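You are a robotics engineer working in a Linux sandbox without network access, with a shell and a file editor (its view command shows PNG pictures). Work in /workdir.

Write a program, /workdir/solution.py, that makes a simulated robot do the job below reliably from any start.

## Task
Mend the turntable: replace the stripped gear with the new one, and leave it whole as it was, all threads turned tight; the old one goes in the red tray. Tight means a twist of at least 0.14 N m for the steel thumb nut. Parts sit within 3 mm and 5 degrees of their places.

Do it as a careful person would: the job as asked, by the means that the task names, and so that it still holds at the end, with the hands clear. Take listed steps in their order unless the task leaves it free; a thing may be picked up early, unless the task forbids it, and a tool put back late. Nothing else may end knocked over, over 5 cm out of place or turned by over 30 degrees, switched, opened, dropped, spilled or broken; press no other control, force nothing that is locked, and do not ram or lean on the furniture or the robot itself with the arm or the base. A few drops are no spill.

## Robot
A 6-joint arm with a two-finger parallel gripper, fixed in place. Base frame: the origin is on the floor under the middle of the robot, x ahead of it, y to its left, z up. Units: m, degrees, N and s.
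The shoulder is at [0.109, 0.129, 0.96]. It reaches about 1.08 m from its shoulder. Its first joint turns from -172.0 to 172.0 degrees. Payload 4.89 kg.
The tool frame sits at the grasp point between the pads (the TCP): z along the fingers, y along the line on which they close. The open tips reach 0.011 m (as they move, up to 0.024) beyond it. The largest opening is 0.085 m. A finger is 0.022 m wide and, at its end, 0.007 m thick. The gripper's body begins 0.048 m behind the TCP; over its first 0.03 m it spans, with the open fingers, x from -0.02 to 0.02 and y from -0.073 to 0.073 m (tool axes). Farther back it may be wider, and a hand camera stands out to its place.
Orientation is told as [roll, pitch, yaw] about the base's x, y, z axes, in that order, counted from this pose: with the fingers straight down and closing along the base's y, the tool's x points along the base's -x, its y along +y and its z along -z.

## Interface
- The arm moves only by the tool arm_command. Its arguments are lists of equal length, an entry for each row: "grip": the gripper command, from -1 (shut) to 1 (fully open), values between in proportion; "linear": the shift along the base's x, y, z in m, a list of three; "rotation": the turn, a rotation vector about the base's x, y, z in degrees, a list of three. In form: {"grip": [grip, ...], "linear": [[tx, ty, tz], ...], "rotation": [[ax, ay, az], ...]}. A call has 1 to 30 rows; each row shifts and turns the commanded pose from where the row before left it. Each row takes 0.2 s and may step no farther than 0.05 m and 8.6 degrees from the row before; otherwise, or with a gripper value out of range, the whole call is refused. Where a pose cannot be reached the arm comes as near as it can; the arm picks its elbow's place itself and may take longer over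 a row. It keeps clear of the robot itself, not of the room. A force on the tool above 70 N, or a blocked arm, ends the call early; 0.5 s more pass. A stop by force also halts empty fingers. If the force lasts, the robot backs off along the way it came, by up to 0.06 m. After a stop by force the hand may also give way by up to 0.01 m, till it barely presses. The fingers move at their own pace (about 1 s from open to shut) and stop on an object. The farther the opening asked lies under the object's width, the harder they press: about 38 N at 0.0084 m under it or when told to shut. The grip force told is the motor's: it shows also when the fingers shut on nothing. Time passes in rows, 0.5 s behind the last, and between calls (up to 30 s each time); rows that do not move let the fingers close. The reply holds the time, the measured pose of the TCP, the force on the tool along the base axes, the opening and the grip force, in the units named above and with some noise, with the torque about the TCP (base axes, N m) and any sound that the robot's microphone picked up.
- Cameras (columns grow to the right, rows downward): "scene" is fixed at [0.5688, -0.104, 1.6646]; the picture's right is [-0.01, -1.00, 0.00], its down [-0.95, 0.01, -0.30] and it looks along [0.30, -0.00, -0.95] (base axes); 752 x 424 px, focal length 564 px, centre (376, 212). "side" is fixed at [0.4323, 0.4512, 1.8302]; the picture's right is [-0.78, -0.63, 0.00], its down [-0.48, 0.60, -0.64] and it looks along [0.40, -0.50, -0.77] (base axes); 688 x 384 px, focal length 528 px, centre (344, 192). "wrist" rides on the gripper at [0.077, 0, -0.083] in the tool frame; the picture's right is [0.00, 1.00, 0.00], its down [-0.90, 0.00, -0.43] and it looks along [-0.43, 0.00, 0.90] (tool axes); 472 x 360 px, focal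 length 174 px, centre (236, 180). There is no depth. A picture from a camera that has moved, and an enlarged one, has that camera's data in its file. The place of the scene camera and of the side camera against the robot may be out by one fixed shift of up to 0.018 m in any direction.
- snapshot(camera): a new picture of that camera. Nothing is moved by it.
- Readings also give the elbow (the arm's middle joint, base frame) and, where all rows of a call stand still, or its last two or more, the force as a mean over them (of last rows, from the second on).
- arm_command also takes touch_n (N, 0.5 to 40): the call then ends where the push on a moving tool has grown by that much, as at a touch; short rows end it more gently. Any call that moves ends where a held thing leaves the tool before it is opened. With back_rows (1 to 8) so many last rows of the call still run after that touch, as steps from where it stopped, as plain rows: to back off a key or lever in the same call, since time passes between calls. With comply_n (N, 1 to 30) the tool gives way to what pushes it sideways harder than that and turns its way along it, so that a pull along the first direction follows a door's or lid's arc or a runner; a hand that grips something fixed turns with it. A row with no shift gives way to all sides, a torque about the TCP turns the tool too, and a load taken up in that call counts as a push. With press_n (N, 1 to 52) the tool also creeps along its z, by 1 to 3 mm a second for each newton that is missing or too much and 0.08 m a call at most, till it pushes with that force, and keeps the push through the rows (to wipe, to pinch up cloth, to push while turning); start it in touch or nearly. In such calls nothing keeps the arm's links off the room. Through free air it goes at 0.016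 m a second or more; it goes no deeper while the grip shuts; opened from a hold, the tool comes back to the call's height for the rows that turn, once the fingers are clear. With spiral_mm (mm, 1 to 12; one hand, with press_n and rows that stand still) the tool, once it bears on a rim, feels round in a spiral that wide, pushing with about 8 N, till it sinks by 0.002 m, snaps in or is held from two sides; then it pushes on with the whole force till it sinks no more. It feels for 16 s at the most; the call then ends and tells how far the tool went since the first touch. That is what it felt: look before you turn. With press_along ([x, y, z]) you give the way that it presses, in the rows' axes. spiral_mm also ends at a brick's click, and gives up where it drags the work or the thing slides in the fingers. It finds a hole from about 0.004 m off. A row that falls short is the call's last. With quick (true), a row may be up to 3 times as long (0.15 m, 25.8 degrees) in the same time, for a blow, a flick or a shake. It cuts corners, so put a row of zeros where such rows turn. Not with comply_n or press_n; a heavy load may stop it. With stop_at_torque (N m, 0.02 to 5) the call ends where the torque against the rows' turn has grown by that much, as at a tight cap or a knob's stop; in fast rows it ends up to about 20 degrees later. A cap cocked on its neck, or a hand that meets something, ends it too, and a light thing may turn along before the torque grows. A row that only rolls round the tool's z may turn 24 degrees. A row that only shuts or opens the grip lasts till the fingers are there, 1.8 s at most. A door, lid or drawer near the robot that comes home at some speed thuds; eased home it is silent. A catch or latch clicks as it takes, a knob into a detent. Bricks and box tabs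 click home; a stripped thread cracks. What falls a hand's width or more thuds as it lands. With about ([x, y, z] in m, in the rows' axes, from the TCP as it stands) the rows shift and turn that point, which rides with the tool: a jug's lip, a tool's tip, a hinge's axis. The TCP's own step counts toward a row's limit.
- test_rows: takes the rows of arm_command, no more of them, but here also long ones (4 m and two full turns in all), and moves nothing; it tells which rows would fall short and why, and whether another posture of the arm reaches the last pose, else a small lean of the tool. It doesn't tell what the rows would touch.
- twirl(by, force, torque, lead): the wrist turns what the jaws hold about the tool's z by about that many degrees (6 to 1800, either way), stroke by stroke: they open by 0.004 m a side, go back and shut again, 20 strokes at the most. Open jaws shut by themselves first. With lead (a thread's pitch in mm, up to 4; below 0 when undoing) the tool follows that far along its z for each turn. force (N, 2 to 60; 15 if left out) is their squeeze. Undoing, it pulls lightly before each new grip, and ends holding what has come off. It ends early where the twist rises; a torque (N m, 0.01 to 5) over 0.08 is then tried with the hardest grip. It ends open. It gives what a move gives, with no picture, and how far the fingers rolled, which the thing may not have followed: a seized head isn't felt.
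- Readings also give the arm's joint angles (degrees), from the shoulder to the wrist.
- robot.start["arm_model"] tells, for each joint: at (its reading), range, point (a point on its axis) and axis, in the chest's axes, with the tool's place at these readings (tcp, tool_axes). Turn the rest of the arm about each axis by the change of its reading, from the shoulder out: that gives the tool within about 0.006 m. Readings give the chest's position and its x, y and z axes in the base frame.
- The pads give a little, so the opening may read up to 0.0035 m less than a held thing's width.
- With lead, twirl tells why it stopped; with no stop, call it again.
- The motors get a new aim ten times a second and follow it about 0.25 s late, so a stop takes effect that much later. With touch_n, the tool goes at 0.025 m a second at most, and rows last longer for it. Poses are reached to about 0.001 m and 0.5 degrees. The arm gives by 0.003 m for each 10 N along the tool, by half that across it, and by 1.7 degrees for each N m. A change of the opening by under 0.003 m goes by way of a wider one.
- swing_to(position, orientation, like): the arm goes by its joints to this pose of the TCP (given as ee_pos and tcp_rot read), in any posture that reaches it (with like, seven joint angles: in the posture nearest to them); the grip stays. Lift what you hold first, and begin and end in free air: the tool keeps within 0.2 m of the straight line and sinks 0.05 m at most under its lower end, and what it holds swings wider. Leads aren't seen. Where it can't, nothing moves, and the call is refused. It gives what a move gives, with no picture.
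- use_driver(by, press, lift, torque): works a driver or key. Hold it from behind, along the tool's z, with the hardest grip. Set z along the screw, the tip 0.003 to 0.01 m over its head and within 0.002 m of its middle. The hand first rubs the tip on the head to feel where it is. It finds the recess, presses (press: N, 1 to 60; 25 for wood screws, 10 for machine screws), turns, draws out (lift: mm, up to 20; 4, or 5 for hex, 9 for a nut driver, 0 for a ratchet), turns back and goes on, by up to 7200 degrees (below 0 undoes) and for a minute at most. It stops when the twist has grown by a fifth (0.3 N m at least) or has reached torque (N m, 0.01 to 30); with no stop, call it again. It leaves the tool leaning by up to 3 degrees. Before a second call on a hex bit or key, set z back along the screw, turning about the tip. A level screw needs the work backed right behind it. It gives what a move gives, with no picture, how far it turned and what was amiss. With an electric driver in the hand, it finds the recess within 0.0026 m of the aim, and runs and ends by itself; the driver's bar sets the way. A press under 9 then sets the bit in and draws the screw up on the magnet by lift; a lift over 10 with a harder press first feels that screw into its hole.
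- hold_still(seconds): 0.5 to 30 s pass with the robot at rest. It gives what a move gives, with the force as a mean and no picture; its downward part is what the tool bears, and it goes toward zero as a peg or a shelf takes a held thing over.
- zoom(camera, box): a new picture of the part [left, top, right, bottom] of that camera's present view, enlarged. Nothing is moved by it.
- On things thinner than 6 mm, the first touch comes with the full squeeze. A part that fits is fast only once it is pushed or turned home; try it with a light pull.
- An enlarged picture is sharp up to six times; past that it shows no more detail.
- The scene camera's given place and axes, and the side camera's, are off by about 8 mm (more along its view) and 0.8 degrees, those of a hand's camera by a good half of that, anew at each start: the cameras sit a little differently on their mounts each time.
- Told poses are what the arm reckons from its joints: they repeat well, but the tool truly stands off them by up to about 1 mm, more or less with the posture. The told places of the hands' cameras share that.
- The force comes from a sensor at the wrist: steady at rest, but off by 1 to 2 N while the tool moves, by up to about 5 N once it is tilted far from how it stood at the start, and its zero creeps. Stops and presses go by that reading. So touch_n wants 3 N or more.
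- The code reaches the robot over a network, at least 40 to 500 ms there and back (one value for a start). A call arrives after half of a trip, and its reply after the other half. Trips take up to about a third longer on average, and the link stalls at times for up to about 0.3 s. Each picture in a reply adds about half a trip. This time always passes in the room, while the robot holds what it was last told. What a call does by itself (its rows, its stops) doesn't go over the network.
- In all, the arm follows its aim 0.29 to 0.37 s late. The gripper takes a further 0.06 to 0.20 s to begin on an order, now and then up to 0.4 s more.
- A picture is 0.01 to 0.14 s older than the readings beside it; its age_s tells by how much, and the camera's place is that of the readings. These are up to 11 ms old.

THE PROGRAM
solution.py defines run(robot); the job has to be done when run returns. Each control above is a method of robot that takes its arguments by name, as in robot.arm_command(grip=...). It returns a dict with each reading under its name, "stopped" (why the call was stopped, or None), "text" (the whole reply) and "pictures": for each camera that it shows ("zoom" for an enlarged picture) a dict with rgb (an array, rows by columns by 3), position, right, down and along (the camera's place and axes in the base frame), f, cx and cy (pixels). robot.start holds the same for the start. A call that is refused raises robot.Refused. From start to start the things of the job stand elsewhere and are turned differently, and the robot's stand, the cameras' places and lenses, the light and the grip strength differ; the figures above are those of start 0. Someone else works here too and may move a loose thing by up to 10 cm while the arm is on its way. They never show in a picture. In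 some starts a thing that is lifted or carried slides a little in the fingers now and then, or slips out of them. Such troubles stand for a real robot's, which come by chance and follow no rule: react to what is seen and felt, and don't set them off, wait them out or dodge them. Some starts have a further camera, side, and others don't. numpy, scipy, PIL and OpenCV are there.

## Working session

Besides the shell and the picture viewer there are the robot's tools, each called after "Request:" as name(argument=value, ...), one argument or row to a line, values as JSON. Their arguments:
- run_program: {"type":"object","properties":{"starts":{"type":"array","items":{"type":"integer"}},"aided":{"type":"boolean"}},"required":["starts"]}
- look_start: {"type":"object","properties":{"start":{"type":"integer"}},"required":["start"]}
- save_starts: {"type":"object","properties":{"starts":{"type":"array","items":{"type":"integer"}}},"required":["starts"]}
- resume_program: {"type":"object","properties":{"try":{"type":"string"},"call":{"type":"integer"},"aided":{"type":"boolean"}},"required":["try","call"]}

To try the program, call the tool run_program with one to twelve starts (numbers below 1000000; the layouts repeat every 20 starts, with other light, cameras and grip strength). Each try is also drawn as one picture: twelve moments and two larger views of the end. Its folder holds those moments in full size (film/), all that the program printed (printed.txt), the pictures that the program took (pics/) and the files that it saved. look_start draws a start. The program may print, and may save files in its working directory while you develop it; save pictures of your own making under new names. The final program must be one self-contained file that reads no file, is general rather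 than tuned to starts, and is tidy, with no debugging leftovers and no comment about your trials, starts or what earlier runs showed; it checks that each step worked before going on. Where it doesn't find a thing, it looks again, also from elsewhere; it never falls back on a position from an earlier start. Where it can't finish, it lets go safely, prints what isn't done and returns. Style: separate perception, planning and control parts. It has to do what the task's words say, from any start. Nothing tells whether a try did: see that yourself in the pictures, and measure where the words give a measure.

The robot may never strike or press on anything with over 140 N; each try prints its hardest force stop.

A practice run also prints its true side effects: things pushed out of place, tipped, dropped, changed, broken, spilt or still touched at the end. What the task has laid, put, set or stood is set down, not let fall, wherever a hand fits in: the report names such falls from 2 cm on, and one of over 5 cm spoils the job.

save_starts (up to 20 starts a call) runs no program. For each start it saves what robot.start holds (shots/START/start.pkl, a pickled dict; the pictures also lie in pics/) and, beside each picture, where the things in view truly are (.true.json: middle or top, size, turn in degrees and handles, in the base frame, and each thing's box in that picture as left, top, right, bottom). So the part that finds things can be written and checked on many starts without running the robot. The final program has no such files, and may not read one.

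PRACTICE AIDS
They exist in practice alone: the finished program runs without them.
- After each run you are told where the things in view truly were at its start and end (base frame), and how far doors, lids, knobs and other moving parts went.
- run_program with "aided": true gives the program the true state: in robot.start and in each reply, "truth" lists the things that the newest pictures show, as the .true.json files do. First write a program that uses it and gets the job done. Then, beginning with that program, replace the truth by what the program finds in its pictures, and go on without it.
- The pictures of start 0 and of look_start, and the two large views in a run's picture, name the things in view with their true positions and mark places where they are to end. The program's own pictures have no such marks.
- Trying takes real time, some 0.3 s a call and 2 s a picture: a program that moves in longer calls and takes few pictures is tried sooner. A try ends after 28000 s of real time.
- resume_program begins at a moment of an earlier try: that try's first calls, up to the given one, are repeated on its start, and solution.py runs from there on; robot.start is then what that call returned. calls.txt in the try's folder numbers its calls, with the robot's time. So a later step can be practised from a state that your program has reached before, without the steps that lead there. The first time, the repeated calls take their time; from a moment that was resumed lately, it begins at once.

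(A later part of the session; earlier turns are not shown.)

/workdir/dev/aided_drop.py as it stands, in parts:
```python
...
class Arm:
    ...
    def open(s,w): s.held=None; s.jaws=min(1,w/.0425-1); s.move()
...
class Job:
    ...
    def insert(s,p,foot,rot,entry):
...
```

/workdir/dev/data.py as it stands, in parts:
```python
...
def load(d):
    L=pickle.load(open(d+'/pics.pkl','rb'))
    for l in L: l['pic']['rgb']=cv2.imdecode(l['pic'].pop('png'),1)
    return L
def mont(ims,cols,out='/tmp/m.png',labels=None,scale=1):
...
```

```bash
cd /workdir && cat dev/aided1.py
```

```text
import math, pickle, time
import numpy as np, cv2
from scipy.spatial.transform import Rotation
from dataclasses import dataclass
UP=np.array([0,0,1.]); DOWN_POSE=np.diag([-1.,1,-1])
def tip_reach(w): return math.sqrt(0.0575**2-(w/2-0.0055)**2)-0.0326
def spin(yaw): return Rotation.from_euler('z',yaw,degrees=True)
def tool_turn(yaw,lean=0): return spin(yaw)*Rotation.from_euler('y',-lean,degrees=True)
def wrap(a): return (a+180)%360-180
@dataclass(frozen=True)
class Part:
    name:str; true:str; along:float; seat:float; height:float; grip:float; bite:float
DECK=Part('deck','turntable deck',.0374,.064,.014,.030,.0015)
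DISC=Part('disc','blue index disc',.0374,.056,.008,.049,.0012)
MOTOR=Part('motor','turntable motor',-.0496,.031,.050,.024,.029)
NUTA=Part('nutA','steel thumb nut',.0925,.050,.011,.022,.0015)
NUTB=Part('nutB','steel thumb nut',-.0925,.050,.011,.022,.0015)
PLATE=Part('plate','aluminium bearing plate',-.0005,.042,.008,.056,.0012)
BRASS=Part('brass','brass step gear',-.0256,.021,.019,.035,.010)
BLACK=Part('black','black step gear',.0034,.012,.028,.043,.010)
OLD=Part('old','stripped gear',.0374,.012,.062,.012,.016)
NEW=Part('new','new gear',.0374,.012,.062,.012,.016)
class Dropped(Exception): pass
class Trouble(Exception): pass
LOG=open('log.txt','w'); PICS=[]
def log(*a): print(*a,file=LOG); LOG.flush()
STD=('time','ee_pos','tcp_rot','ft_force','moment','gripper_width','gripper_force','joint angles','elbow','chest position','chest axes',"joints allow a turn about the tool's z of")
class Arm:
    def __init__(s,robot):
        s.robot=robot; s.state=robot.start; s.jaws=1.0; s.held=None; s.anchor()
    def anchor(s): s.aim,s.aim_rot,s.n=s.pos,s.rot,1
    @property
    def pos(s): return np.array(s.state['ee_pos'])
    @property
    def rot(s): return Rotation.from_euler('xyz',s.state['tcp_rot'],degrees=True)
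    @property
    def yaw(s): return s.aim_rot.as_euler('xyz',degrees=True)[2]
    def send(s,shift,turn,n,still=0,free=True,**o):
        f=np.arange(n+1)[:,None]/n
        lin=np.r_[np.diff(np.round(f*shift,4),axis=0),np.zeros((still,3))].round(4); rot=np.r_[np.diff(np.round(f*turn,1),axis=0),np.zeros((still,3))].round(1)
        for k in range(0,len(lin),30):
            L,R=lin[k:k+30],rot[k:k+30]; p0=s.aim
            s.state=r=s.robot.arm_command(grip=[s.jaws]*len(L),linear=L.tolist(),rotation=R.tolist(),**o)
            s.aim=p0+L.sum(0)
            for t in R: s.aim_rot=Rotation.from_rotvec(t,degrees=True)*s.aim_rot
            er=(s.rot*s.aim_rot.inv()).as_rotvec(degrees=True); e=s.pos-s.aim
            log('   t',r['time'],len(L),'d',np.round(L.sum(0)*1e3,1),'err',np.round(e*1e3,1),np.round(er,1),r['ee_pos'],r['tcp_rot'],'F',r['ft_force'],'Mz',r['moment'][2],'w',r['gripper_width'],o or '',[l for l in r['text'].split('\n') if l.split(':')[0] not in STD] or '')
            if r['stopped'] and 'touch_n' in o and not R.any():
                u=shift/np.linalg.norm(shift); s.aim=s.aim+u*(e@u); s.n=min(s.n,2)
            elif r['stopped'] or 'press_n' in o or np.linalg.norm(e)>.005: s.anchor()
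            elif free and np.linalg.norm(L.sum(0))>.008:
                s.n=min(s.n+1,4); s.aim=s.aim+e/s.n; s.aim_rot=Rotation.from_rotvec(er/s.n,degrees=True)*s.aim_rot
            if s.held is not None and r['gripper_width']<s.held-0.004: s.held=None; raise Dropped(r['stopped'])
            if r['stopped']: break
        return r['stopped']
    def move(s,pos=None,rot=None,step=.045,still=0,**o):
        d=np.zeros(3) if pos is None else pos-s.aim
        t=np.zeros(3) if rot is None else (rot*s.aim_rot.inv()).as_rotvec(degrees=True)
        if abs(s.state['joint angles'][-1]-t[2])>176:
            s.roll(-np.sign(t[2])*180); return s.move(pos,rot,step,still,**o)
        n=max(1,math.ceil(np.linalg.norm(d)/step),math.ceil(np.linalg.norm(t)/8.3))
        return s.send(d,t,n,still,**o)
    settle=move
    def roll(s,a,rise=0,**o): return s.send(UP*rise,UP*a,max(1,math.ceil(abs(a)/23.5)),**o)
    def open(s,w): s.held=None; s.jaws=min(1,w/.0425-1); s.move()
    def shut(s): s.jaws=-1; s.move(); return s.state['gripper_width']
    def weigh(s): s.move(still=2); return s.state['mean force'][2]
A=math.radians(25.5); CAM=np.column_stack([[0,1,0],[-math.cos(A),0,-math.sin(A)],[-math.sin(A),0,math.cos(A)]])
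class Job:
    def __init__(s,robot):
        s.robot=robot; s.arm=Arm(robot); s.T=robot.start['truth']; s.place={}; s.z0=.74; s.known={}
    def shot(s,tag,centre=None,half=.05):
        a=s.arm
        if centre is None: r=s.robot.snapshot(camera='wrist'); p=r['pictures']['wrist']
        else:
            R=a.rot.as_matrix()@DOWN_POSE; c=a.pos+R@[.077,0,-.083]; d=(centre-c)@(R@CAM)
            u,v=236+173.7*d[0]/d[2],180+173.7*d[1]/d[2]; h=int(min(236,max(40,173.7*half/d[2]))); k=int(h*360/472)
            u=int(np.clip(u,h,472-h)); v=int(np.clip(v,k,360-k))
            r=s.robot.zoom(camera='wrist',box=[u-h,v-k,u+h,v+k]); p=r['pictures']['zoom']
        s.T=r['truth']; q={k:v for k,v in p.items() if k!='rgb'}; q['png']=cv2.imencode('.png',p['rgb'])[1]
        PICS.append(dict(tag=tag,pic=q,pos=r.get('ee_pos',a.state['ee_pos']),rot=r.get('tcp_rot',a.state['tcp_rot']),fresh='ee_pos' in r,w=a.state['gripper_width'],truth=s.T,centre=centre,half=half,z0=s.z0,off=getattr(s,'off',None),time=r.get('time')))
        for t in s.T:
            if t['name'] in('new gear','red tray','turntable base','wooden motor rest') and ('top' in t)==(t['name']=='red tray') and not (t['name']=='new gear' and s.known.get('touched')):
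                v=np.array(t.get('centre',t.get('top')))
                if np.linalg.norm(s.known.setdefault(t['name'],v)-v)>.0015: print('MOVED',t['name'],np.round(v-s.known[t['name']],3),tag,a.state['time'],a.state['ee_pos']); s.known[t['name']]=v
    def true(s,name,near=None):
        c=[t for t in s.T if t['name']==name]
        if not c: return None
        return min(c,key=lambda t: 0 if near is None else np.linalg.norm(np.array(t.get('centre',t.get('top')))[:2]-near[:2]))
    def seat(s,p): return s.B+[0,p.along,p.seat]
    def travel(s,xy,rot,z):
        a=s.arm
        if a.pos[2]<z-.012: a.move(np.r_[a.aim[:2],z],step=.02 if a.held else .045)
        return a.move(np.r_[xy[:2],z],rot,step=.03 if a.held else .045)
    def hang(s,p,rot):
        d=rot.apply(-UP); c=-d[2]
        return UP*(p.bite+.011*(c+math.sqrt(max(0,1-c*c))))-d*(tip_reach(p.grip)-.011)
    def far(s,xy,always=False):
        r=math.hypot(xy[0]-.06,xy[1]); az=math.degrees(math.atan2(xy[1],xy[0]-.06))
        return tool_turn(az,float(np.clip((r-.89)*330,0,25)))
    def rel(s,p,tag):
        t=s.true(p.true,s.arm.pos)
        if t is None: log('  rel',p.name,tag,'unseen'); return None
        v=np.array(t['centre'])-UP*(p.height/2+.74-s.z0)+s.off-s.arm.pos
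        log('  rel',p.name,tag,np.round(v*1e3,1),t['yaw'],t['tilt'])
        return v,t['tilt']
    def grasp(s,p,foot,rot,loose):
        a=s.arm; s.off=s.hang(p,rot)
        for k in range(4):
            a.jaws=(p.grip+.014)/.0425-1
            s.travel(foot+s.off,rot,s.z0+.122)
            s.shot('base' if not loose else 'hover '+p.name,foot if loose else s.B+[0,p.along*.3+.02,.01],(.13 if p in(DECK,PLATE) else .06) if loose else .15)
            if loose:
                t=s.true(p.true,foot)
                if t is None: s.shot('search '+p.name); t=s.true(p.true,foot)
                if t is None: raise Trouble('lost '+p.name)
                if t['tilt']>8: raise Trouble(f'{p.name} lies {t}')
                new=np.r_[t['centre'][:2],foot[2]]
                if np.linalg.norm(new-foot)>.002:
                    print('ELSEWHERE',p.name,np.round(new-foot,3),t['yaw'],a.state['time']); foot=new; s.shot('search '+p.name)
                    if p is NEW: rot=s.far(foot); s.off=s.hang(p,rot)
                    if p in(DECK,PLATE): rot=spin(t['yaw'] if t['yaw']<0 else t['yaw']-180)
                    continue
            tcp=foot+s.off
            a.settle(tcp+UP*(p.height-p.bite+.006),rot)
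            if a.move(tcp,step=.005,touch_n=6): print('BUMP',p.name); continue
            pass
            s.shot('around '+p.name,foot+UP*p.height/2,.045); v=s.rel(p,'around')
            if v is None or np.linalg.norm(v[0][:2])>.003: print('GONE',p.name,a.state['time']); continue
            if p is NEW: s.known['touched']=1
            w=a.shut()
            if abs(w-p.grip)<.004: a.held=w; s.off=np.r_[s.off[:2],a.pos[2]-foot[2]]; return
            print('WIDTH',p.name,w); a.open(p.grip+.014)
        raise Trouble('no grasp '+p.name)
    def lift(s,p,clear):
        a=s.arm
        if a.move(np.r_[a.aim[:2],clear+s.off[2]],step=.008): print('LIFT stop',p.name)
    def carry(s,p,foot,rot,z):
        a=s.arm; s.travel(foot+s.off,rot,z+s.off[2])
        s.shot('held '+p.name,a.pos-s.off+UP*p.height/2,.045); v=s.rel(p,'held')
        if v is not None and (np.linalg.norm(v[0])>.0023 or v[1]>2): print('SLID',p.name,np.round(v[0]*1e3,1),v[1],a.state['time']); return False
        return True
    def put(s,p,foot,rot,above=.010):
        a=s.arm; a.settle(foot+s.off+UP*above,rot,step=.02)
        st=a.move(foot+s.off-UP*.006,step=.0015,touch_n=4); log('  put',p.name,round((a.pos-foot-s.off)[2]*1e3,1),st)
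        s.place[p]=np.r_[(a.pos-s.off)[:2],foot[2]]; a.open(p.grip+.014)
        a.move(np.r_[a.aim[:2],s.z0+.122]); s.shot('parked '+p.name,foot,.13 if p in(DECK,PLATE) else .06); log('  ',s.true(p.true,foot))
    def insert(s,p,foot,rot,entry):
        a=s.arm; tcp=foot+s.off
        a.settle(tcp+UP*(entry+.004),rot,step=.02)
        for k in range(4):
            a.move(np.r_[a.aim[:2],tcp[2]-.003],step=.002,touch_n=5); left=a.pos[2]-tcp[2]; log('  fit',p.name,round(left*1e3,1))
            if left<.0012: return True
            a.move(still=2,press_n=8,spiral_mm=3,press_along=[0,0,-1]); left=a.pos[2]-tcp[2]; log('  spiral',p.name,round(left*1e3,1),np.round((a.pos-tcp)[:2]*1e3,1))
            if left<.0012: a.move(np.r_[tcp[:2],a.aim[2]],rot); return True
        return False
    def wind(s,sign):
        a=s.arm; a.roll(a.state['joint angles'][-1]-sign*168)
    def threaded(s,zero):
        a=s.arm; p=a.aim; a.move(p+UP*.0025,step=.001,still=3); f=a.state['mean force'][2]-zero; log('  pull',round(f,1))
        if f<-2.5: a.move(p); return True
        return False
    def undo(s,p):
        a=s.arm; foot=s.seat(p); s.off=s.hang(p,spin(0)); a.jaws=(p.grip+.012)/.0425-1
        s.travel(foot,spin(-90),s.z0+.122); s.shot('base',s.B+[0,p.along*.3+.02,.01],.15)
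        s.wind(1); rot=spin(a.yaw); zero=a.weigh()
        for k in range(11):
            z=min(k*336/360*.001,.006)
            a.settle(foot+s.off+UP*z,rot,step=.02); w=a.shut()
            a.roll(336,.00093)
            if k>=6 and not s.threaded(zero): a.held=w; log('  free after',k+1); return
            a.open(p.grip+.010); a.roll(-336)
        raise Trouble('nut stuck')
    def tighten(s,p):
        a=s.arm; foot=s.seat(p); rot=spin(a.yaw)
        for k in range(6):
            if k: a.settle(foot+s.off+UP*(.006-k*.00093),rot); a.shut()
            a.roll(-336,-.00093,stop_at_torque=.25)
            if k==0 and not s.threaded(s.zero): print('NOT CAUGHT',p.name)
            a.open(p.grip+.010)
            if k<5: a.roll(336)
        a.roll(150); a.settle(foot+s.off+UP*.0005,spin(a.yaw))
        for k in range(4):
            a.state=r=s.robot.twirl(by=720,force=30,lead=1.0,torque=.2); log('  twirl',r['time'],r['ee_pos'],[l for l in r['text'].split('\n') if l.split(':')[0] not in STD])
            a.anchor()
            if r['stopped']: break
        a.jaws=(p.grip+.012)/.0425-1; a.move(a.pos+UP*.045); log('  ',s.true(p.true,foot))
    def run(s):
        a=s.arm; m=s.true('turntable motor')['centre']; s.B=B=np.array([round(m[0],2),round(m[1]+.05,2),s.z0])
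        a.move(B+[0.0,-.1,.26],spin(0),still=1); s.shot('survey')
        a.move(B+[0.0,.1,.26],spin(0),still=1); s.shot('survey')
        D=s.seat(MOTOR)+UP*.05
        for yaw,x,y,h in[(0,.04,.06,.10),(90,0,-.06,.05),(90,.07,.03,.05),(0,0,0,.045),(-90,.07,-.05,.06),(-90,-.01,.05,.10),(-160,0,0,.05)]:
            R=spin(yaw).as_matrix()@DOWN_POSE; a.move(D-R@[x,y,h],spin(yaw),still=1); s.shot('calib',D,.03)
        a.jaws=-.8; Q=spin(-90); s.travel(B+[-.11,.05,0],Q,s.z0+.122); a.move(B+[-.11,.05,.043]); a.move(B+[-.11,.05,.01],step=.0015,touch_n=4)
        B[2]=s.z0=a.pos[2]-tip_reach(a.state['gripper_width']); log('table',s.z0)
        spots={DECK:(0,.21),DISC:(-.108,.255),NUTA:(-.108,.145),NUTB:(-.108,.19),PLATE:(-.108,.01),BRASS:(-.108,.315),BLACK:(.09,.17)}
        spots={p:B+[x,y,0] for p,(x,y) in spots.items()}; rest=B+[.125,-.08,.002]; QM=s.far(rest); top=s.z0+.088
        rots={p:Q for p in spots}; rots[MOTOR]=QM; spots[MOTOR]=rest
        def dropped(p,e):
            print('DROPPED',p.name,e,a.state['time'],np.round(a.pos-B,3)); P=a.pos; a.open(p.grip+.014); a.move(np.r_[P[:2],s.z0+.2],still=4); s.shot('search '+p.name)
            t=s.true(p.true,P); print('   lies',t and (np.round(np.array(t['centre'])-B,3),t['yaw'],t['tilt']))
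            if t is None or t['tilt']>8 or t['foot_top_z'][0]>.7435: raise Trouble('bad drop')
            s.place[p]=np.r_[t['centre'][:2],s.z0]
        for p in(DECK,DISC,MOTOR,NUTA,NUTB,PLATE,BRASS,BLACK,OLD):
            log('== off',p.name,a.state['time']); rot=rots.get(p,Q)
            if p is MOTOR: s.travel(rest+s.hang(p,QM),QM,s.z0+.122); s.shot('rest',rest+UP*.02,.06)
            if p is OLD:
                s.travel(np.array(s.known['red tray']),spin(0),s.z0+.16); s.shot('tray',s.known['red tray'],.13); spots[OLD]=s.known['red tray'].copy()
            for k in range(3):
                try:
                    if p in s.place: s.grasp(p,s.place[p],rot,True)
                    elif p in(NUTA,NUTB): s.undo(p)
                    else: s.grasp(p,s.seat(p),rot,False)
                    s.lift(p,top if p not in(BRASS,BLACK,OLD) or p is not OLD else s.z0+.072)
                    if p is OLD: s.shot('search tray'); spots[OLD]=s.known['red tray'].copy()
                    s.carry(p,spots[p],rot,top)
                    s.put(p,spots[p],rot,.03 if p is MOTOR else .010); break
                except Dropped as e: dropped(p,e)
        s.place[NEW]=np.r_[s.known['new gear'][:2],s.z0]; rots[NEW]=s.far(s.place[NEW]); spots[NEW]=B+[.09,.09,0]
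        entry={NEW:.022,BLACK:.037,BRASS:.028,PLATE:.033,NUTA:.006,NUTB:.006,MOTOR:.02,DISC:.019,DECK:.011}
        for p in(NEW,BLACK,BRASS,PLATE,NUTA,NUTB,MOTOR,DISC,DECK):
            log('== on',p.name,a.state['time']); nut=p in(NUTA,NUTB)
            for k in range(4):
                rot=rots[p] if p is not NEW else s.far(s.place[p])
                try:
                    s.grasp(p,s.place[p],rot,True); rot=a.aim_rot if p is NEW else rot; s.lift(p,top); foot=s.seat(p)+UP*.006*nut; r2=rot
                    if nut: s.travel(foot,rot,top+s.off[2]); s.wind(-1); r2=spin(a.yaw); s.zero=a.weigh()
                    if s.carry(p,foot,r2,top):
                        if s.insert(p,foot,r2,entry[p]):
                            if nut: s.tighten(p)
                            else: a.open(p.grip+.012); a.move(np.r_[a.aim[:2],s.z0+.122])
                            s.shot('seated '+p.name,s.B+[0,p.along*.3+.02,.01],.15); log('  ',s.true(p.true,foot)); break
                        print('NOFIT',p.name); s.lift(p,top); s.carry(p,foot,r2,top)
                    s.travel(spots[p]+s.off,rot,top+s.off[2]); s.put(p,spots[p],rot,.03 if p is MOTOR else .015)
                except Dropped as e: dropped(p,e)
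            else: raise Trouble('gave up '+p.name)
        a.move(B+[-.05,0,.25],spin(0)); s.shot('end')
def run(robot):
    j=Job(robot)
    try: j.run(); print('done',j.arm.state['time'])
    except Trouble as e: print('TROUBLE',e)
    finally: pickle.dump(PICS,open('pics.pkl','wb'))
```

```bash
cd /workdir; cat dev/data.py; cat dev/cal_test2.py; cat /tmp/ortho.py
```

```text
import pickle,cv2,numpy as np,glob
def load(d):
    L=pickle.load(open(d+'/pics.pkl','rb'))
    for l in L: l['pic']['rgb']=cv2.imdecode(l['pic'].pop('png'),1)
    return L
def mont(ims,cols,out='/tmp/m.png',labels=None,scale=1):
    h=max(i.shape[0] for i in ims); w=max(i.shape[1] for i in ims); rows=-(-len(ims)//cols)
    M=np.zeros((rows*h,cols*w,3),np.uint8)
    for k,i in enumerate(ims):
        i=np.ascontiguousarray(i if i.ndim==3 else np.dstack([i]*3)).astype(np.uint8)
        if labels: cv2.putText(i,labels[k],(3,16),0,.55/min(1,scale*1.3),(0,255,255),2)
        M[k//cols*h:k//cols*h+i.shape[0],k%cols*w:k%cols*w+i.shape[1]]=i
    if scale!=1: M=cv2.resize(M,None,fx=scale,fy=scale,interpolation=cv2.INTER_AREA)
    cv2.imwrite(out,M[...,::-1])
import sys; sys.path.insert(0,'dev')
from cal_test import *
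np.set_printoptions(precision=2,suppress=True,linewidth=170)
a=np.radians(25.5)
RM=np.column_stack([[0,1,0],[-np.cos(a),0,-np.sin(a)],[-np.sin(a),0,np.cos(a)]])
for s in range(12):
    L=pickle.load(open(f'runs/010_start{s}/calib.pkl','rb'))
    mt=[t for t in L[2][4] if t['name']=='turntable motor'][0]['centre']; X=np.array([mt[0],mt[1]+0.0004,0.821])
    offs=[np.array(l[1]['position'])-l[2]-pose(l[1])[1]@RM.T@[0.077,0,-0.083] for l in L if l[0]=='zoom']
    o=np.mean(offs,0)
    obs=[]
    for l in L:
        if l[0]!='zoom': continue
        p=dict(l[1]); p['position']=p['position']-o
        d=dot(p,X)
        if d: obs.append((p,)+d)
    def res(q): return np.concatenate([(proj(p,q[6:],q[:6])[0]-uv)/sc*1e4 for p,uv,sc in obs]+[q[:3]/0.005,q[3:6]/0.008,[(q[8]-0.821)/0.0002]])
    r=least_squares(res,np.r_[np.zeros(6),X],x_scale=1e-3)
    sd=np.sqrt(np.diag(np.linalg.inv(r.jac.T@r.jac)))
    print(s,len(obs),'off',o*1e3,'sd',np.std(offs,0)*1e3,'X',(r.x[6:]-X)*1e3,'rms mm',round(np.sqrt(np.mean(r.fun[:-6]**2))/10,3),'sd',sd[6:]*1e3)
import sys; sys.path.insert(0,'/workdir/dev')
from data import *
a=np.radians(25.5); RM=np.column_stack([[0,1,0],[-np.cos(a),0,-np.sin(a)],[-np.sin(a),0,np.cos(a)]])
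def ortho(l,c,hx,hy,res):
    p=l['pic']; R=np.column_stack([p[k] for k in('right','down','along')]); t=l['pos']+R@RM.T@[.077,0,-.083]
    X,Y=np.meshgrid(np.arange(-hx,hx,res),np.arange(-hy,hy,res))
    d=(np.dstack([c[0]+Y,c[1]+X,X*0+c[2]])-t)@R
    return cv2.remap(p['rgb'],(p['cx']+p['f']*d[...,0]/d[...,2]-.5).astype('f'),(p['cy']+p['f']*d[...,1]/d[...,2]-.5).astype('f'),1)
```

```bash
cd /workdir && ls runs; python3 -c "
import sys; sys.path.insert(0,'dev')
from data import *
L=load('runs/013_start40')
for i,l in enumerate(L): print(i,l['tag'],l['pic']['rgb'].shape,round(l['pic']['f']),end=' | ')
print(); print(L[0]['truth'])
print(L[2]['pic'].keys())
"
```

```text
002_start0
002_start1
003_start0
004_start0
005_start0
006_start0
007_start0
008_start0
009_start0
010_start0
010_start1
010_start10
010_start11
010_start2
010_start3
010_start4
010_start5
010_start6
010_start7
010_start8
010_start9
011_start20
011_start31
012_start22
013_start21
013_start23
013_start24
013_start25
013_start26
013_start27
013_start28
013_start34
013_start36
013_start38
013_start40
013_start42
014_start41
014_start43
014_start44
014_start45
014_start46
014_start49
014_start50
014_start51
014_start52
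014_start55
0 survey (360, 472, 3) 174 | 1 survey (360, 472, 3) 174 | 2 calib (360, 472, 3) 1025 | 3 calib (360, 472, 3) 1025 | 4 calib (360, 472, 3) 976 | 5 calib (360, 472, 3) 1025 | 6 calib (360, 472, 3) 1025 | 7 calib (360, 472, 3) 1025 | 8 calib (360, 472, 3) 1025 | 9 base (360, 472, 3) 333 | 10 around deck (360, 472, 3) 661 | 11 held deck (360, 472, 3) 661 | 12 parked deck (360, 472, 3) 398 | 13 base (360, 472, 3) 333 | 14 around disc (360, 472, 3) 661 | 15 held disc (360, 472, 3) 661 | 16 parked disc (360, 472, 3) 872 | 17 rest (360, 472, 3) 759 | 18 base (360, 472, 3) 310 | 19 around motor (360, 472, 3) 707 | 20 held motor (360, 472, 3) 707 | 21 parked motor (360, 472, 3) 820 | 22 base (360, 472, 3) 363 | 23 held nutA (360, 472, 3) 672 | 24 parked nutA (360, 472, 3) 872 | 25 base (360, 472, 3) 273 | 26 held nutB (360, 472, 3) 672 | 27 parked nutB (360, 472, 3) 872 | 28 base (360, 472, 3) 315 | 29 around plate (360, 472, 3) 661 | 30 held plate (360, 472, 3) 651 | 31 parked plate (360, 472, 3) 398 | 32 base (360, 472, 3) 304 | 33 around brass (360, 472, 3) 683 | 34 held brass (360, 472, 3) 683 | 35 parked brass (360, 472, 3) 872 | 36 base (360, 472, 3) 318 | 37 around black (360, 472, 3) 661 | 38 held black (360, 472, 3) 661 | 39 parked black (360, 472, 3) 872 | 40 tray (360, 472, 3) 450 | 41 base (360, 472, 3) 333 | 42 around old (360, 472, 3) 621 | 43 search tray (360, 472, 3) 174 | 44 held old (360, 472, 3) 621 | 45 parked old (360, 472, 3) 854 | 46 hover new (360, 472, 3) 788 | 47 around new (360, 472, 3) 631 | 48 held new (360, 472, 3) 631 | 49 seated new (360, 472, 3) 304 | 50 hover black (360, 472, 3) 872 | 51 around black (360, 472, 3) 661 | 52 held black (360, 472, 3) 661 | 53 seated black (360, 472, 3) 318 | 54 hover brass (360, 472, 3) 872 | 55 around brass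 (360, 472, 3) 683 | 56 held brass (360, 472, 3) 683 | 57 seated brass (360, 472, 3) 304 | 58 hover plate (360, 472, 3) 398 | 59 around plate (360, 472, 3) 651 | 60 held plate (360, 472, 3) 651 | 61 seated plate (360, 472, 3) 318 | 62 hover nutA (360, 472, 3) 872 | 63 around nutA (360, 472, 3) 661 | 64 held nutA (360, 472, 3) 672 | 65 seated nutA (360, 472, 3) 342 | 66 hover nutB (360, 472, 3) 872 | 67 around nutB (360, 472, 3) 672 | 68 held nutB (360, 472, 3) 672 | 69 seated nutB (360, 472, 3) 293 | 70 hover motor (360, 472, 3) 836 | 71 around motor (360, 472, 3) 707 | 72 held motor (360, 472, 3) 707 | 73 seated motor (360, 472, 3) 308 | 74 hover disc (360, 472, 3) 872 | 75 around disc (360, 472, 3) 661 | 76 held disc (360, 472, 3) 661 | 77 seated disc (360, 472, 3) 333 | 78 hover deck (360, 472, 3) 398 | 79 around deck (360, 472, 3) 661 | 80 held deck (360, 472, 3) 661 | 81 seated deck (360, 472, 3) 333 | 82 end (360, 472, 3) 174 | 
[{'name': 'new gear', 'centre': [0.962, -0.294, 0.771], 'size': [0.053, 0.053, 0.062], 'yaw': 49.0, 'tilt': 0, 'foot_top_z': [0.74, 0.802]}, {'name': 'black step gear', 'centre': [0.84, -0.077, 0.766], 'size': [0.043, 0.043, 0.028], 'yaw': -90.0, 'tilt': 0, 'foot_top_z': [0.752, 0.78]}, {'name': 'brass step gear', 'centre': [0.84, -0.106, 0.771], 'size': [0.035, 0.035, 0.02], 'yaw': -90.0, 'tilt': 0, 'foot_top_z': [0.761, 0.78]}, {'name': 'aluminium bearing plate', 'centre': [0.84, -0.081, 0.786], 'size': [0.211, 0.056, 0.008], 'yaw': -90.0, 'tilt': 0, 'foot_top_z': [0.782, 0.79]}, {'name': 'turntable motor', 'centre': [0.84, -0.13, 0.796], 'size': [0.028, 0.028, 0.05], 'yaw': -90.0, 'tilt': 0, 'foot_top_z': [0.771, 0.821]}, {'name': 'blue index disc', 'centre': [0.84, -0.043, 0.8], 'size': [0.049, 0.049, 0.008], 'yaw': -90.0, 'tilt': 0, 'foot_top_z':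 [0.796, 0.804]}, {'name': 'turntable deck', 'centre': [0.84, -0.043, 0.811], 'size': [0.136, 0.03, 0.014], 'yaw': -90.0, 'tilt': 0, 'foot_top_z': [0.804, 0.818]}, {'name': 'steel thumb nut', 'centre': [0.84, 0.012, 0.795], 'size': [0.022, 0.022, 0.011], 'yaw': -90.0, 'tilt': 0, 'foot_top_z': [0.79, 0.801]}, {'name': 'steel thumb nut', 'centre': [0.84, -0.173, 0.795], 'size': [0.022, 0.022, 0.011], 'yaw': -90.0, 'tilt': 0, 'foot_top_z': [0.79, 0.801]}, {'name': 'stripped gear', 'centre': [0.84, -0.043, 0.783], 'size': [0.053, 0.053, 0.062], 'yaw': -90.0, 'tilt': 0, 'foot_top_z': [0.752, 0.814]}, {'name': 'red tray', 'top': [0.819, -0.284, 0.744], 'size': [0.1, 0.1], 'yaw': 171.0}, {'name': 'turntable base', 'centre': [0.84, -0.08, 0.77], 'size': [0.226, 0.09, 0.061], 'yaw': -90.0, 'tilt': 0, 'foot_top_z': [0.74, 0.801]}, {'name': 'red tray', 'centre': [0.819, -0.284, 0.755], 'size': [0.11, 0.11, 0.03], 'yaw': 171.0, 'tilt': 0, 'foot_top_z': [0.74, 0.77]}, {'name': 'wooden motor rest', 'centre': [0.965, -0.16, 0.75], 'size': [0.048, 0.048, 0.021], 'yaw': -90.0, 'tilt': 0, 'foot_top_z': [0.74, 0.761]}, {'name': 'turntable leaflet', 'centre': [1.107, -0.024, 0.873], 'size': [0.42, 0.193, 0.265], 'yaw': -90.0, 'tilt': 0, 'foot_top_z': [0.74, 1.005]}, {'name': 'brown railcar', 'centre': [0.755, -0.452, 0.756], 'size': [0.024, 0.134, 0.032], 'yaw': -89.0, 'tilt': 0, 'foot_top_z': [0.74, 0.771]}]
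dict_keys(['position', 'right', 'down', 'along', 'f', 'cx', 'cy', 'age_s', 'rgb'])
```

View /workdir/start0/pics/000_scene.png

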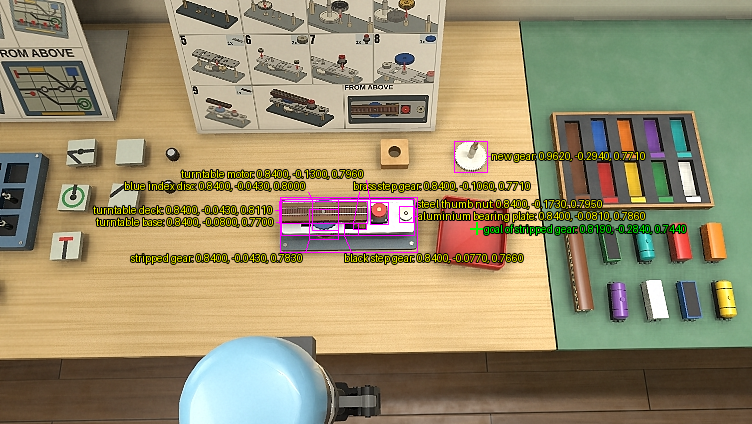

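```bash
cd /workdir && python3 -c "
import sys; sys.path.insert(0,'dev')
from data import *
L=load('runs/013_start40')
S=[L[i] for i in (0,1,9,10,12,14,16,17,19,21,22,23,24,29,31,33)]
mont([l['pic']['rgb'] for l in S],4,labels=[l['tag'] for l in S],scale=1)
S=[L[i] for i in (35,36,37,39,40,41,42,44,45,46,47,49,57,61,65,77)]
mont([l['pic']['rgb'] for l in S],4,out='/tmp/m2.png',labels=[l['tag'] for l in S],scale=1)
"
```

```text
(no output)
```

View /tmp/m.png

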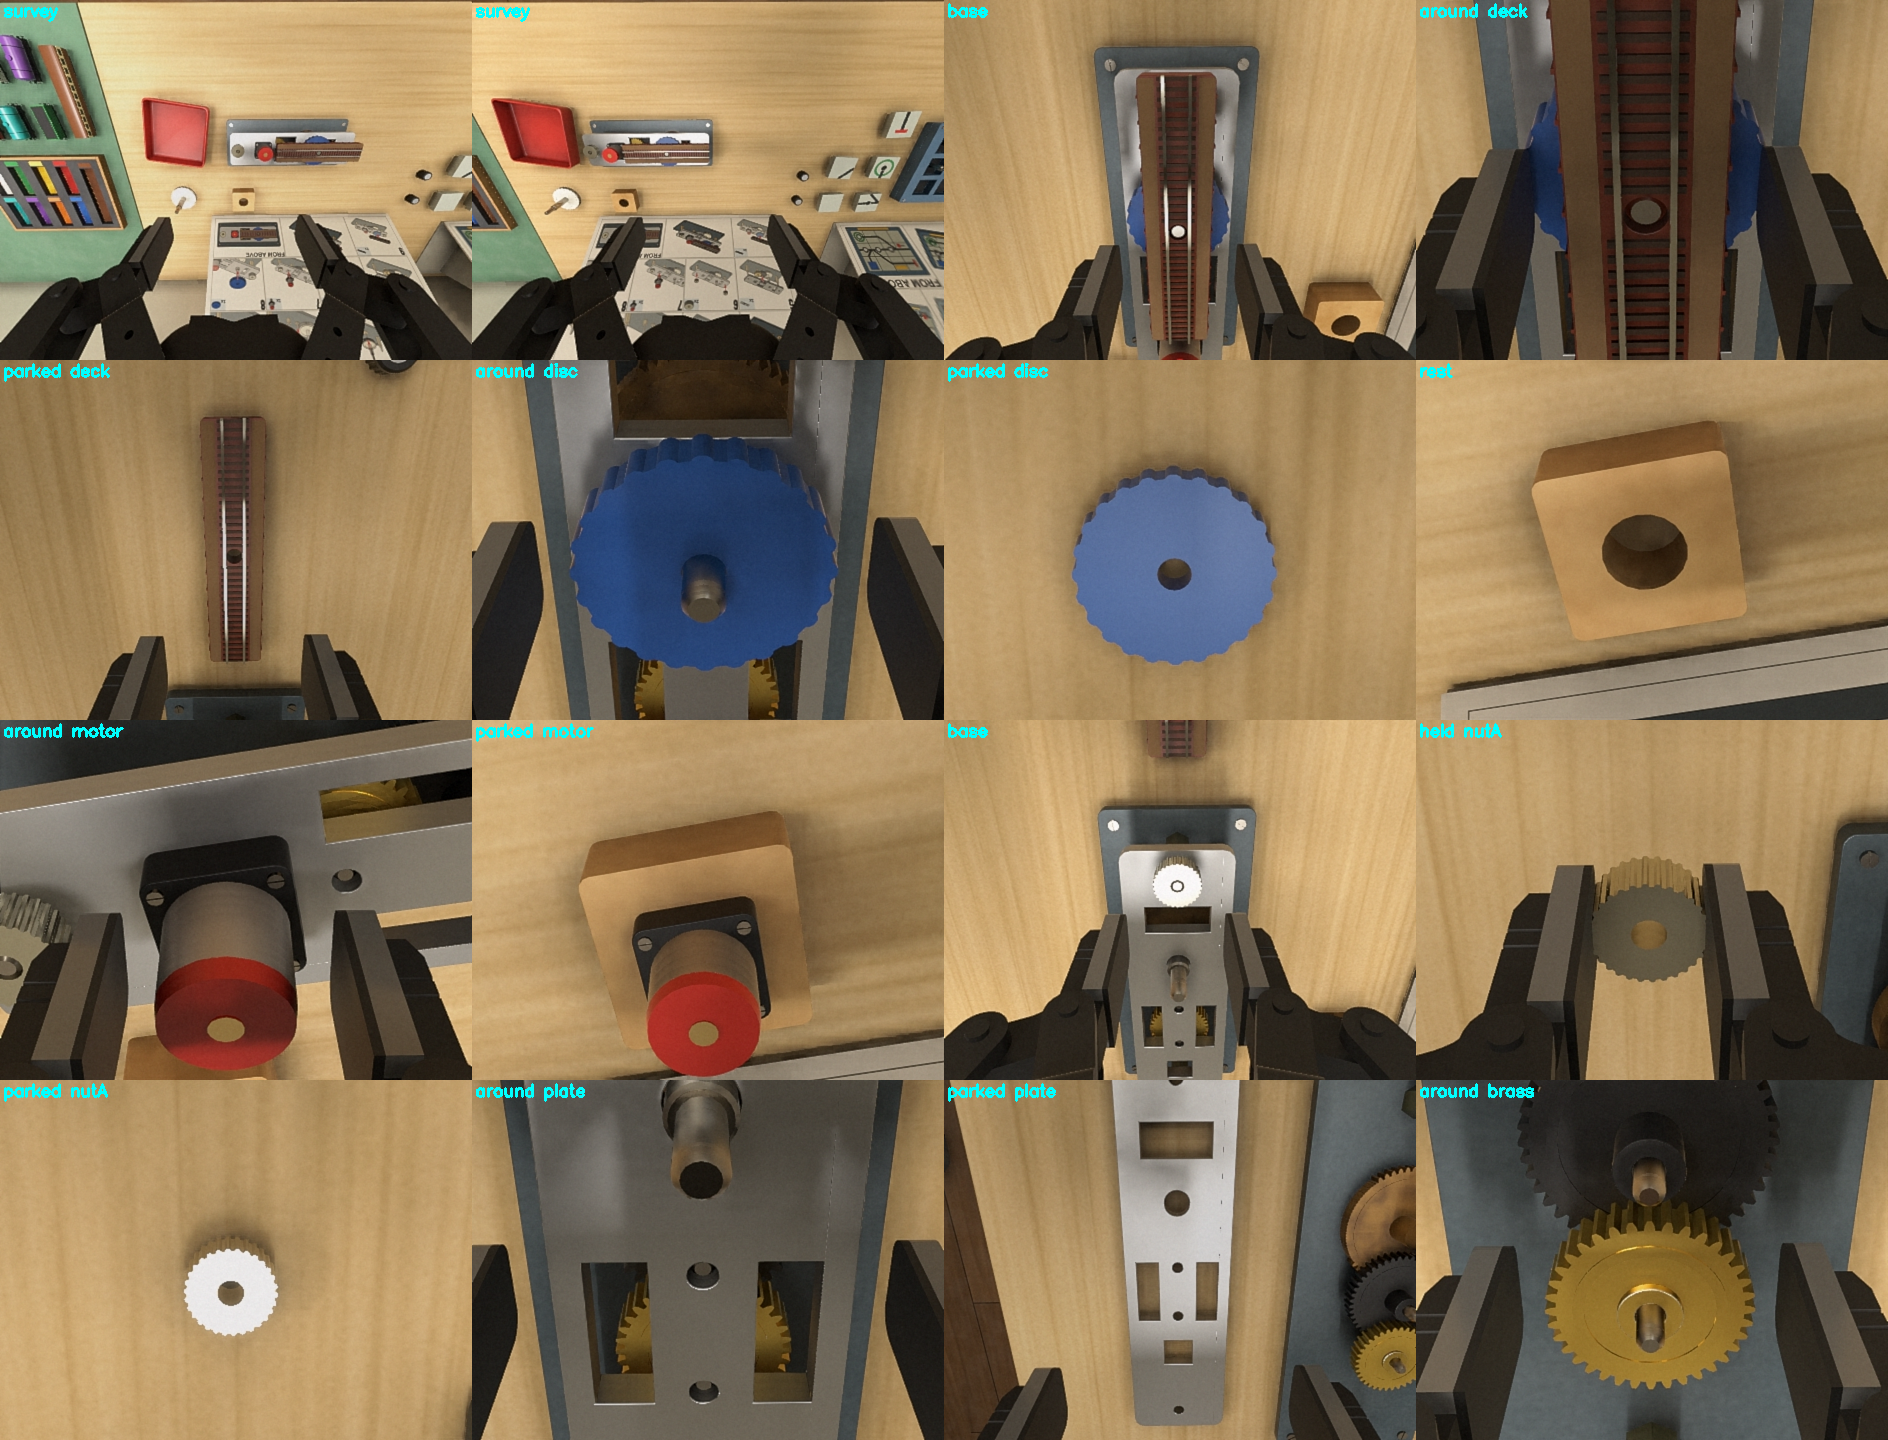

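View /tmp/m2.png

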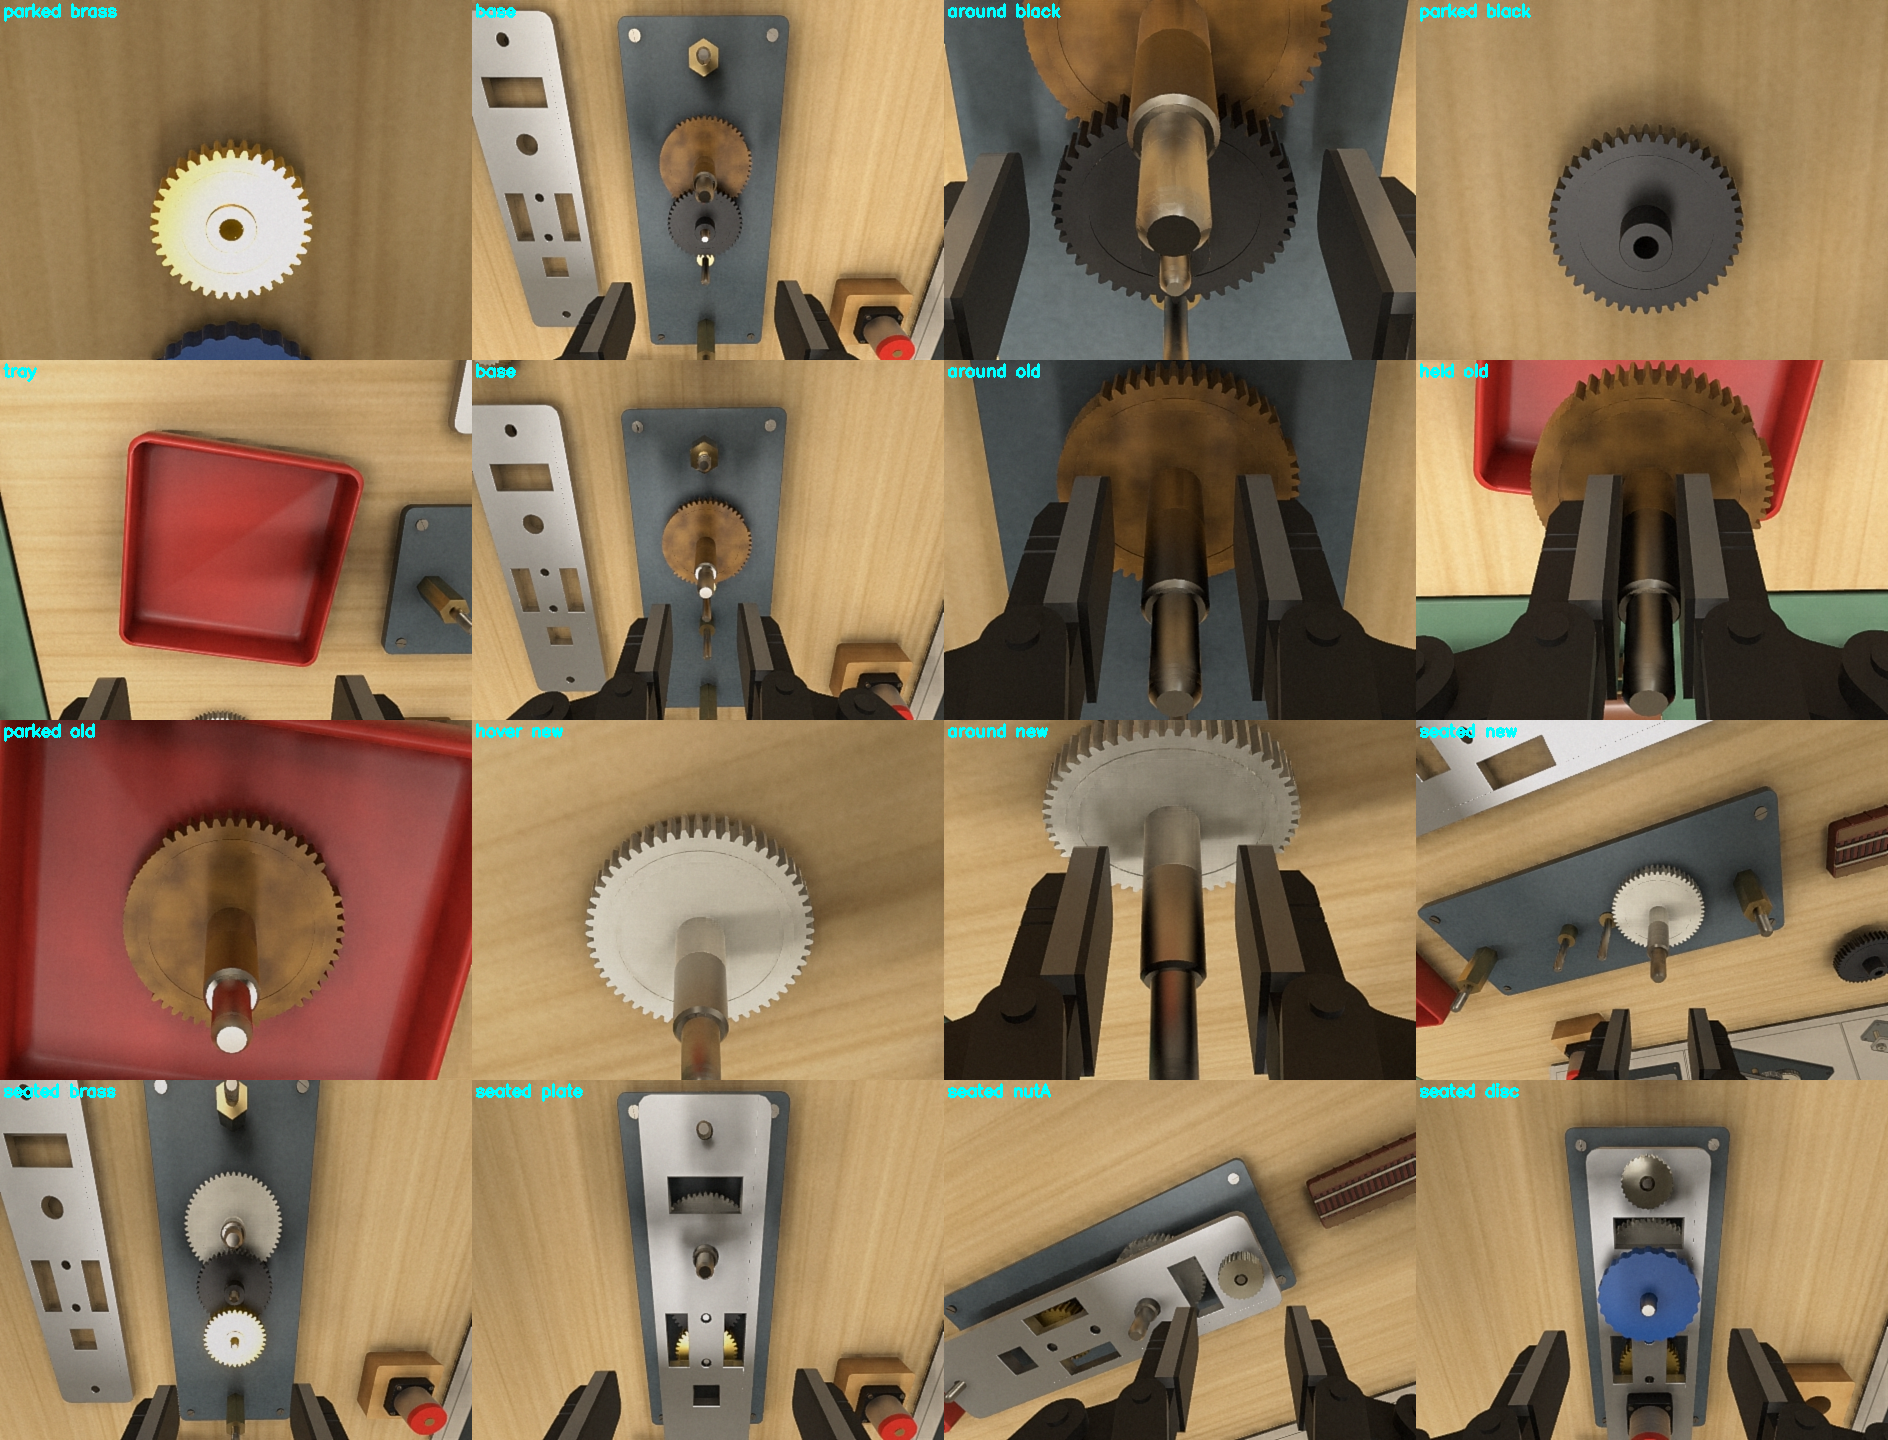

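```bash
cd /workdir && python3 -c "
import pickle,numpy as np
for s in (0,1,5):
    d=pickle.load(open(f'shots/{s}/start.pkl','rb'))
    if s==0: print(d.keys()); print(d['arm_model'])
    print(d['chest position'],d['chest axes'],d['ee_pos'],d['joint angles'],[j['point'] for j in d['arm_model']['joints']] if 'joints' in d['arm_model'] else '')
"; ls runs/013_start40 runs/013_start40/film; grep -h -i -A3 "test_rows" runs/00*/printed.txt | head -30; grep -h "fall short\|falls short\|would" runs/0*/printed.txt runs/0*/log.txt | head
```

```text
dict_keys(['stopped', 'text', 'time', 'ee_pos', 'tcp_rot', 'ft_force', 'moment', 'gripper_width', 'gripper_force', 'joint angles', 'elbow', 'chest position', 'chest axes', 'pictures', 'arm_model'])
{'at': [-20.97, 0.39, 0.0, 104.21, 104.62, 89.99, -20.98], 'range': [[-170.0, 170.0], [-95.0, 112.0], [0.0, 0.0], [2.0, 164.0], [-66.0, 273.0], [-170.0, 170.0], [-175.0, 175.0]], 'point': [[0.06, 0.0, 0.0], [0.1094, 0.1289, 0.0], [0.1094, 0.1289, 0.0], [0.0652, 0.0055, 0.425], [0.4194, -0.1302, 0.3262], [0.4648, -0.0116, 0.3262], [0.5583, -0.0474, 0.2262]], 'axis': [[0.0, 0.0, 1.0], [0.3578, 0.9338, 0.0], [0.0, 0.0, 0.0], [0.3578, 0.9338, 0.0], [-0.3578, -0.9338, 0.0], [-0.9338, 0.3578, -0.0005], [0.0005, -0.0001, -1.0]], 'slides': [False, False, False, False, False, False, False], 'tcp': [0.5583, -0.0474, 0.0842], 'tool_axes': [[-1.0, -0.0002, -0.0005], [-0.0002, 1.0, -0.0001], [0.0005, -0.0001, -1.0]]}
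[0.0002, -0.0, 0.9599] [[1.0, 0.0, 0.0], [0.0, 1.0, 0.0], [0.0, 0.0, 1.0]] [0.5582, -0.0472, 1.0441] [-21.0, 0.4, 0.0, 104.2, 104.6, 90.0, -21.0] 
[0.0003, 0.0001, 0.9599] [[1.0, 0.0, 0.0], [0.0, 1.0, 0.0], [0.0, 0.0, 1.0]] [0.5684, -0.0411, 1.0567] [-19.9, 1.3, 0.0, 101.4, 102.8, 90.0, -19.8] 
[-0.0001, -0.0001, 0.9602] [[1.0, -0.0002, 0.0], [0.0002, 1.0, 0.0], [0.0, 0.0, 1.0]] [0.5809, 0.2028, 1.0875] [7.4, 7.3, 0.0, 90.4, 97.7, 90.0, 7.5] 
runs/013_start40:
calls.txt
film
film.png
log.txt
pics
pics.pkl
printed.txt
solution.py

runs/013_start40/film:
00_0s.png
01_26s.png
02_62s.png
03_85s.png
04_110s.png
05_164s.png
06_209s.png
07_293s.png
08_362s.png
09_448s.png
10_660s.png
11_720s.png
```

```bash
cd /workdir && python3 -c "
import sys; sys.path.insert(0,'dev')
from data import *
F=sorted(glob.glob('runs/013_start40/film/*'))
ims=[cv2.imread(f)[...,::-1] for f in F]; print(ims[0].shape)
mont(ims[1:10],3,scale=0.9)
"; grep -n "test_rows" -r runs/*/calls.txt runs/*/solution.py | head; grep -h "reach" runs/*/log.txt runs/*/printed.txt | cut -c1-500 | head -5
```

```text
(400, 640, 3)
   t 176.3 12 d [185.1 289.9   0. ] err [-5.1 -5.4 -0.2] [-0.  -0.1  0.1] [0.9349, 0.2546, 0.8799] [0.1, 0.0, -89.9] F [0.6, 0.5, -0.7] Mz 0.0 w 0.0282  ['out of reach, approached as far as the arm can: row 12 (row 12: joint 3 at its end (1 is at the shoulder); short by 0.007 m and 0.0 degrees)']
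   t 184.6 2 d [ 0.9  0.9 89.2] err [ -1.3  -1.  -11.6] [ 0.  -0.4 -0. ] [0.9387, 0.259, 0.8635] [0.5, 0.0, -89.9] F [0.7, -0.7, 0.4] Mz -0.01 w 0.0419  ['out of reach, approached as far as the arm can: row 2 (row 2: joint 3 at its end (1 is at the shoulder); short by 0.012 m and 0.0 degrees)']
lifted t 607.9 pos [0.9421, -0.2735, 0.844] rot [1.4, -0.5, -90.3] F [0.4, 0.7, -0.8] M [-0.13, 0.05, 0.02] w 0.0 30.8 stop None ['out of reach, approached as far as the arm can: row 4 (row 4: joint 3 at its end (1 is at the shoulder); short by 0.008 m and 0.0 degrees)']
lifted t 1068.5 pos [0.9618, -0.1606, 0.8507] rot [0.0, 0.0, -90.3] F [0.8, 0.8, -1.2] M [-0.13, 0.1, 0.01] w 0.0239 37.6 stop None ['out of reach, approached as far as the arm can: row 8 (row 8: joint 3 at its end (1 is at the shoulder); short by 0.008 m and 0.0 degrees)']
```

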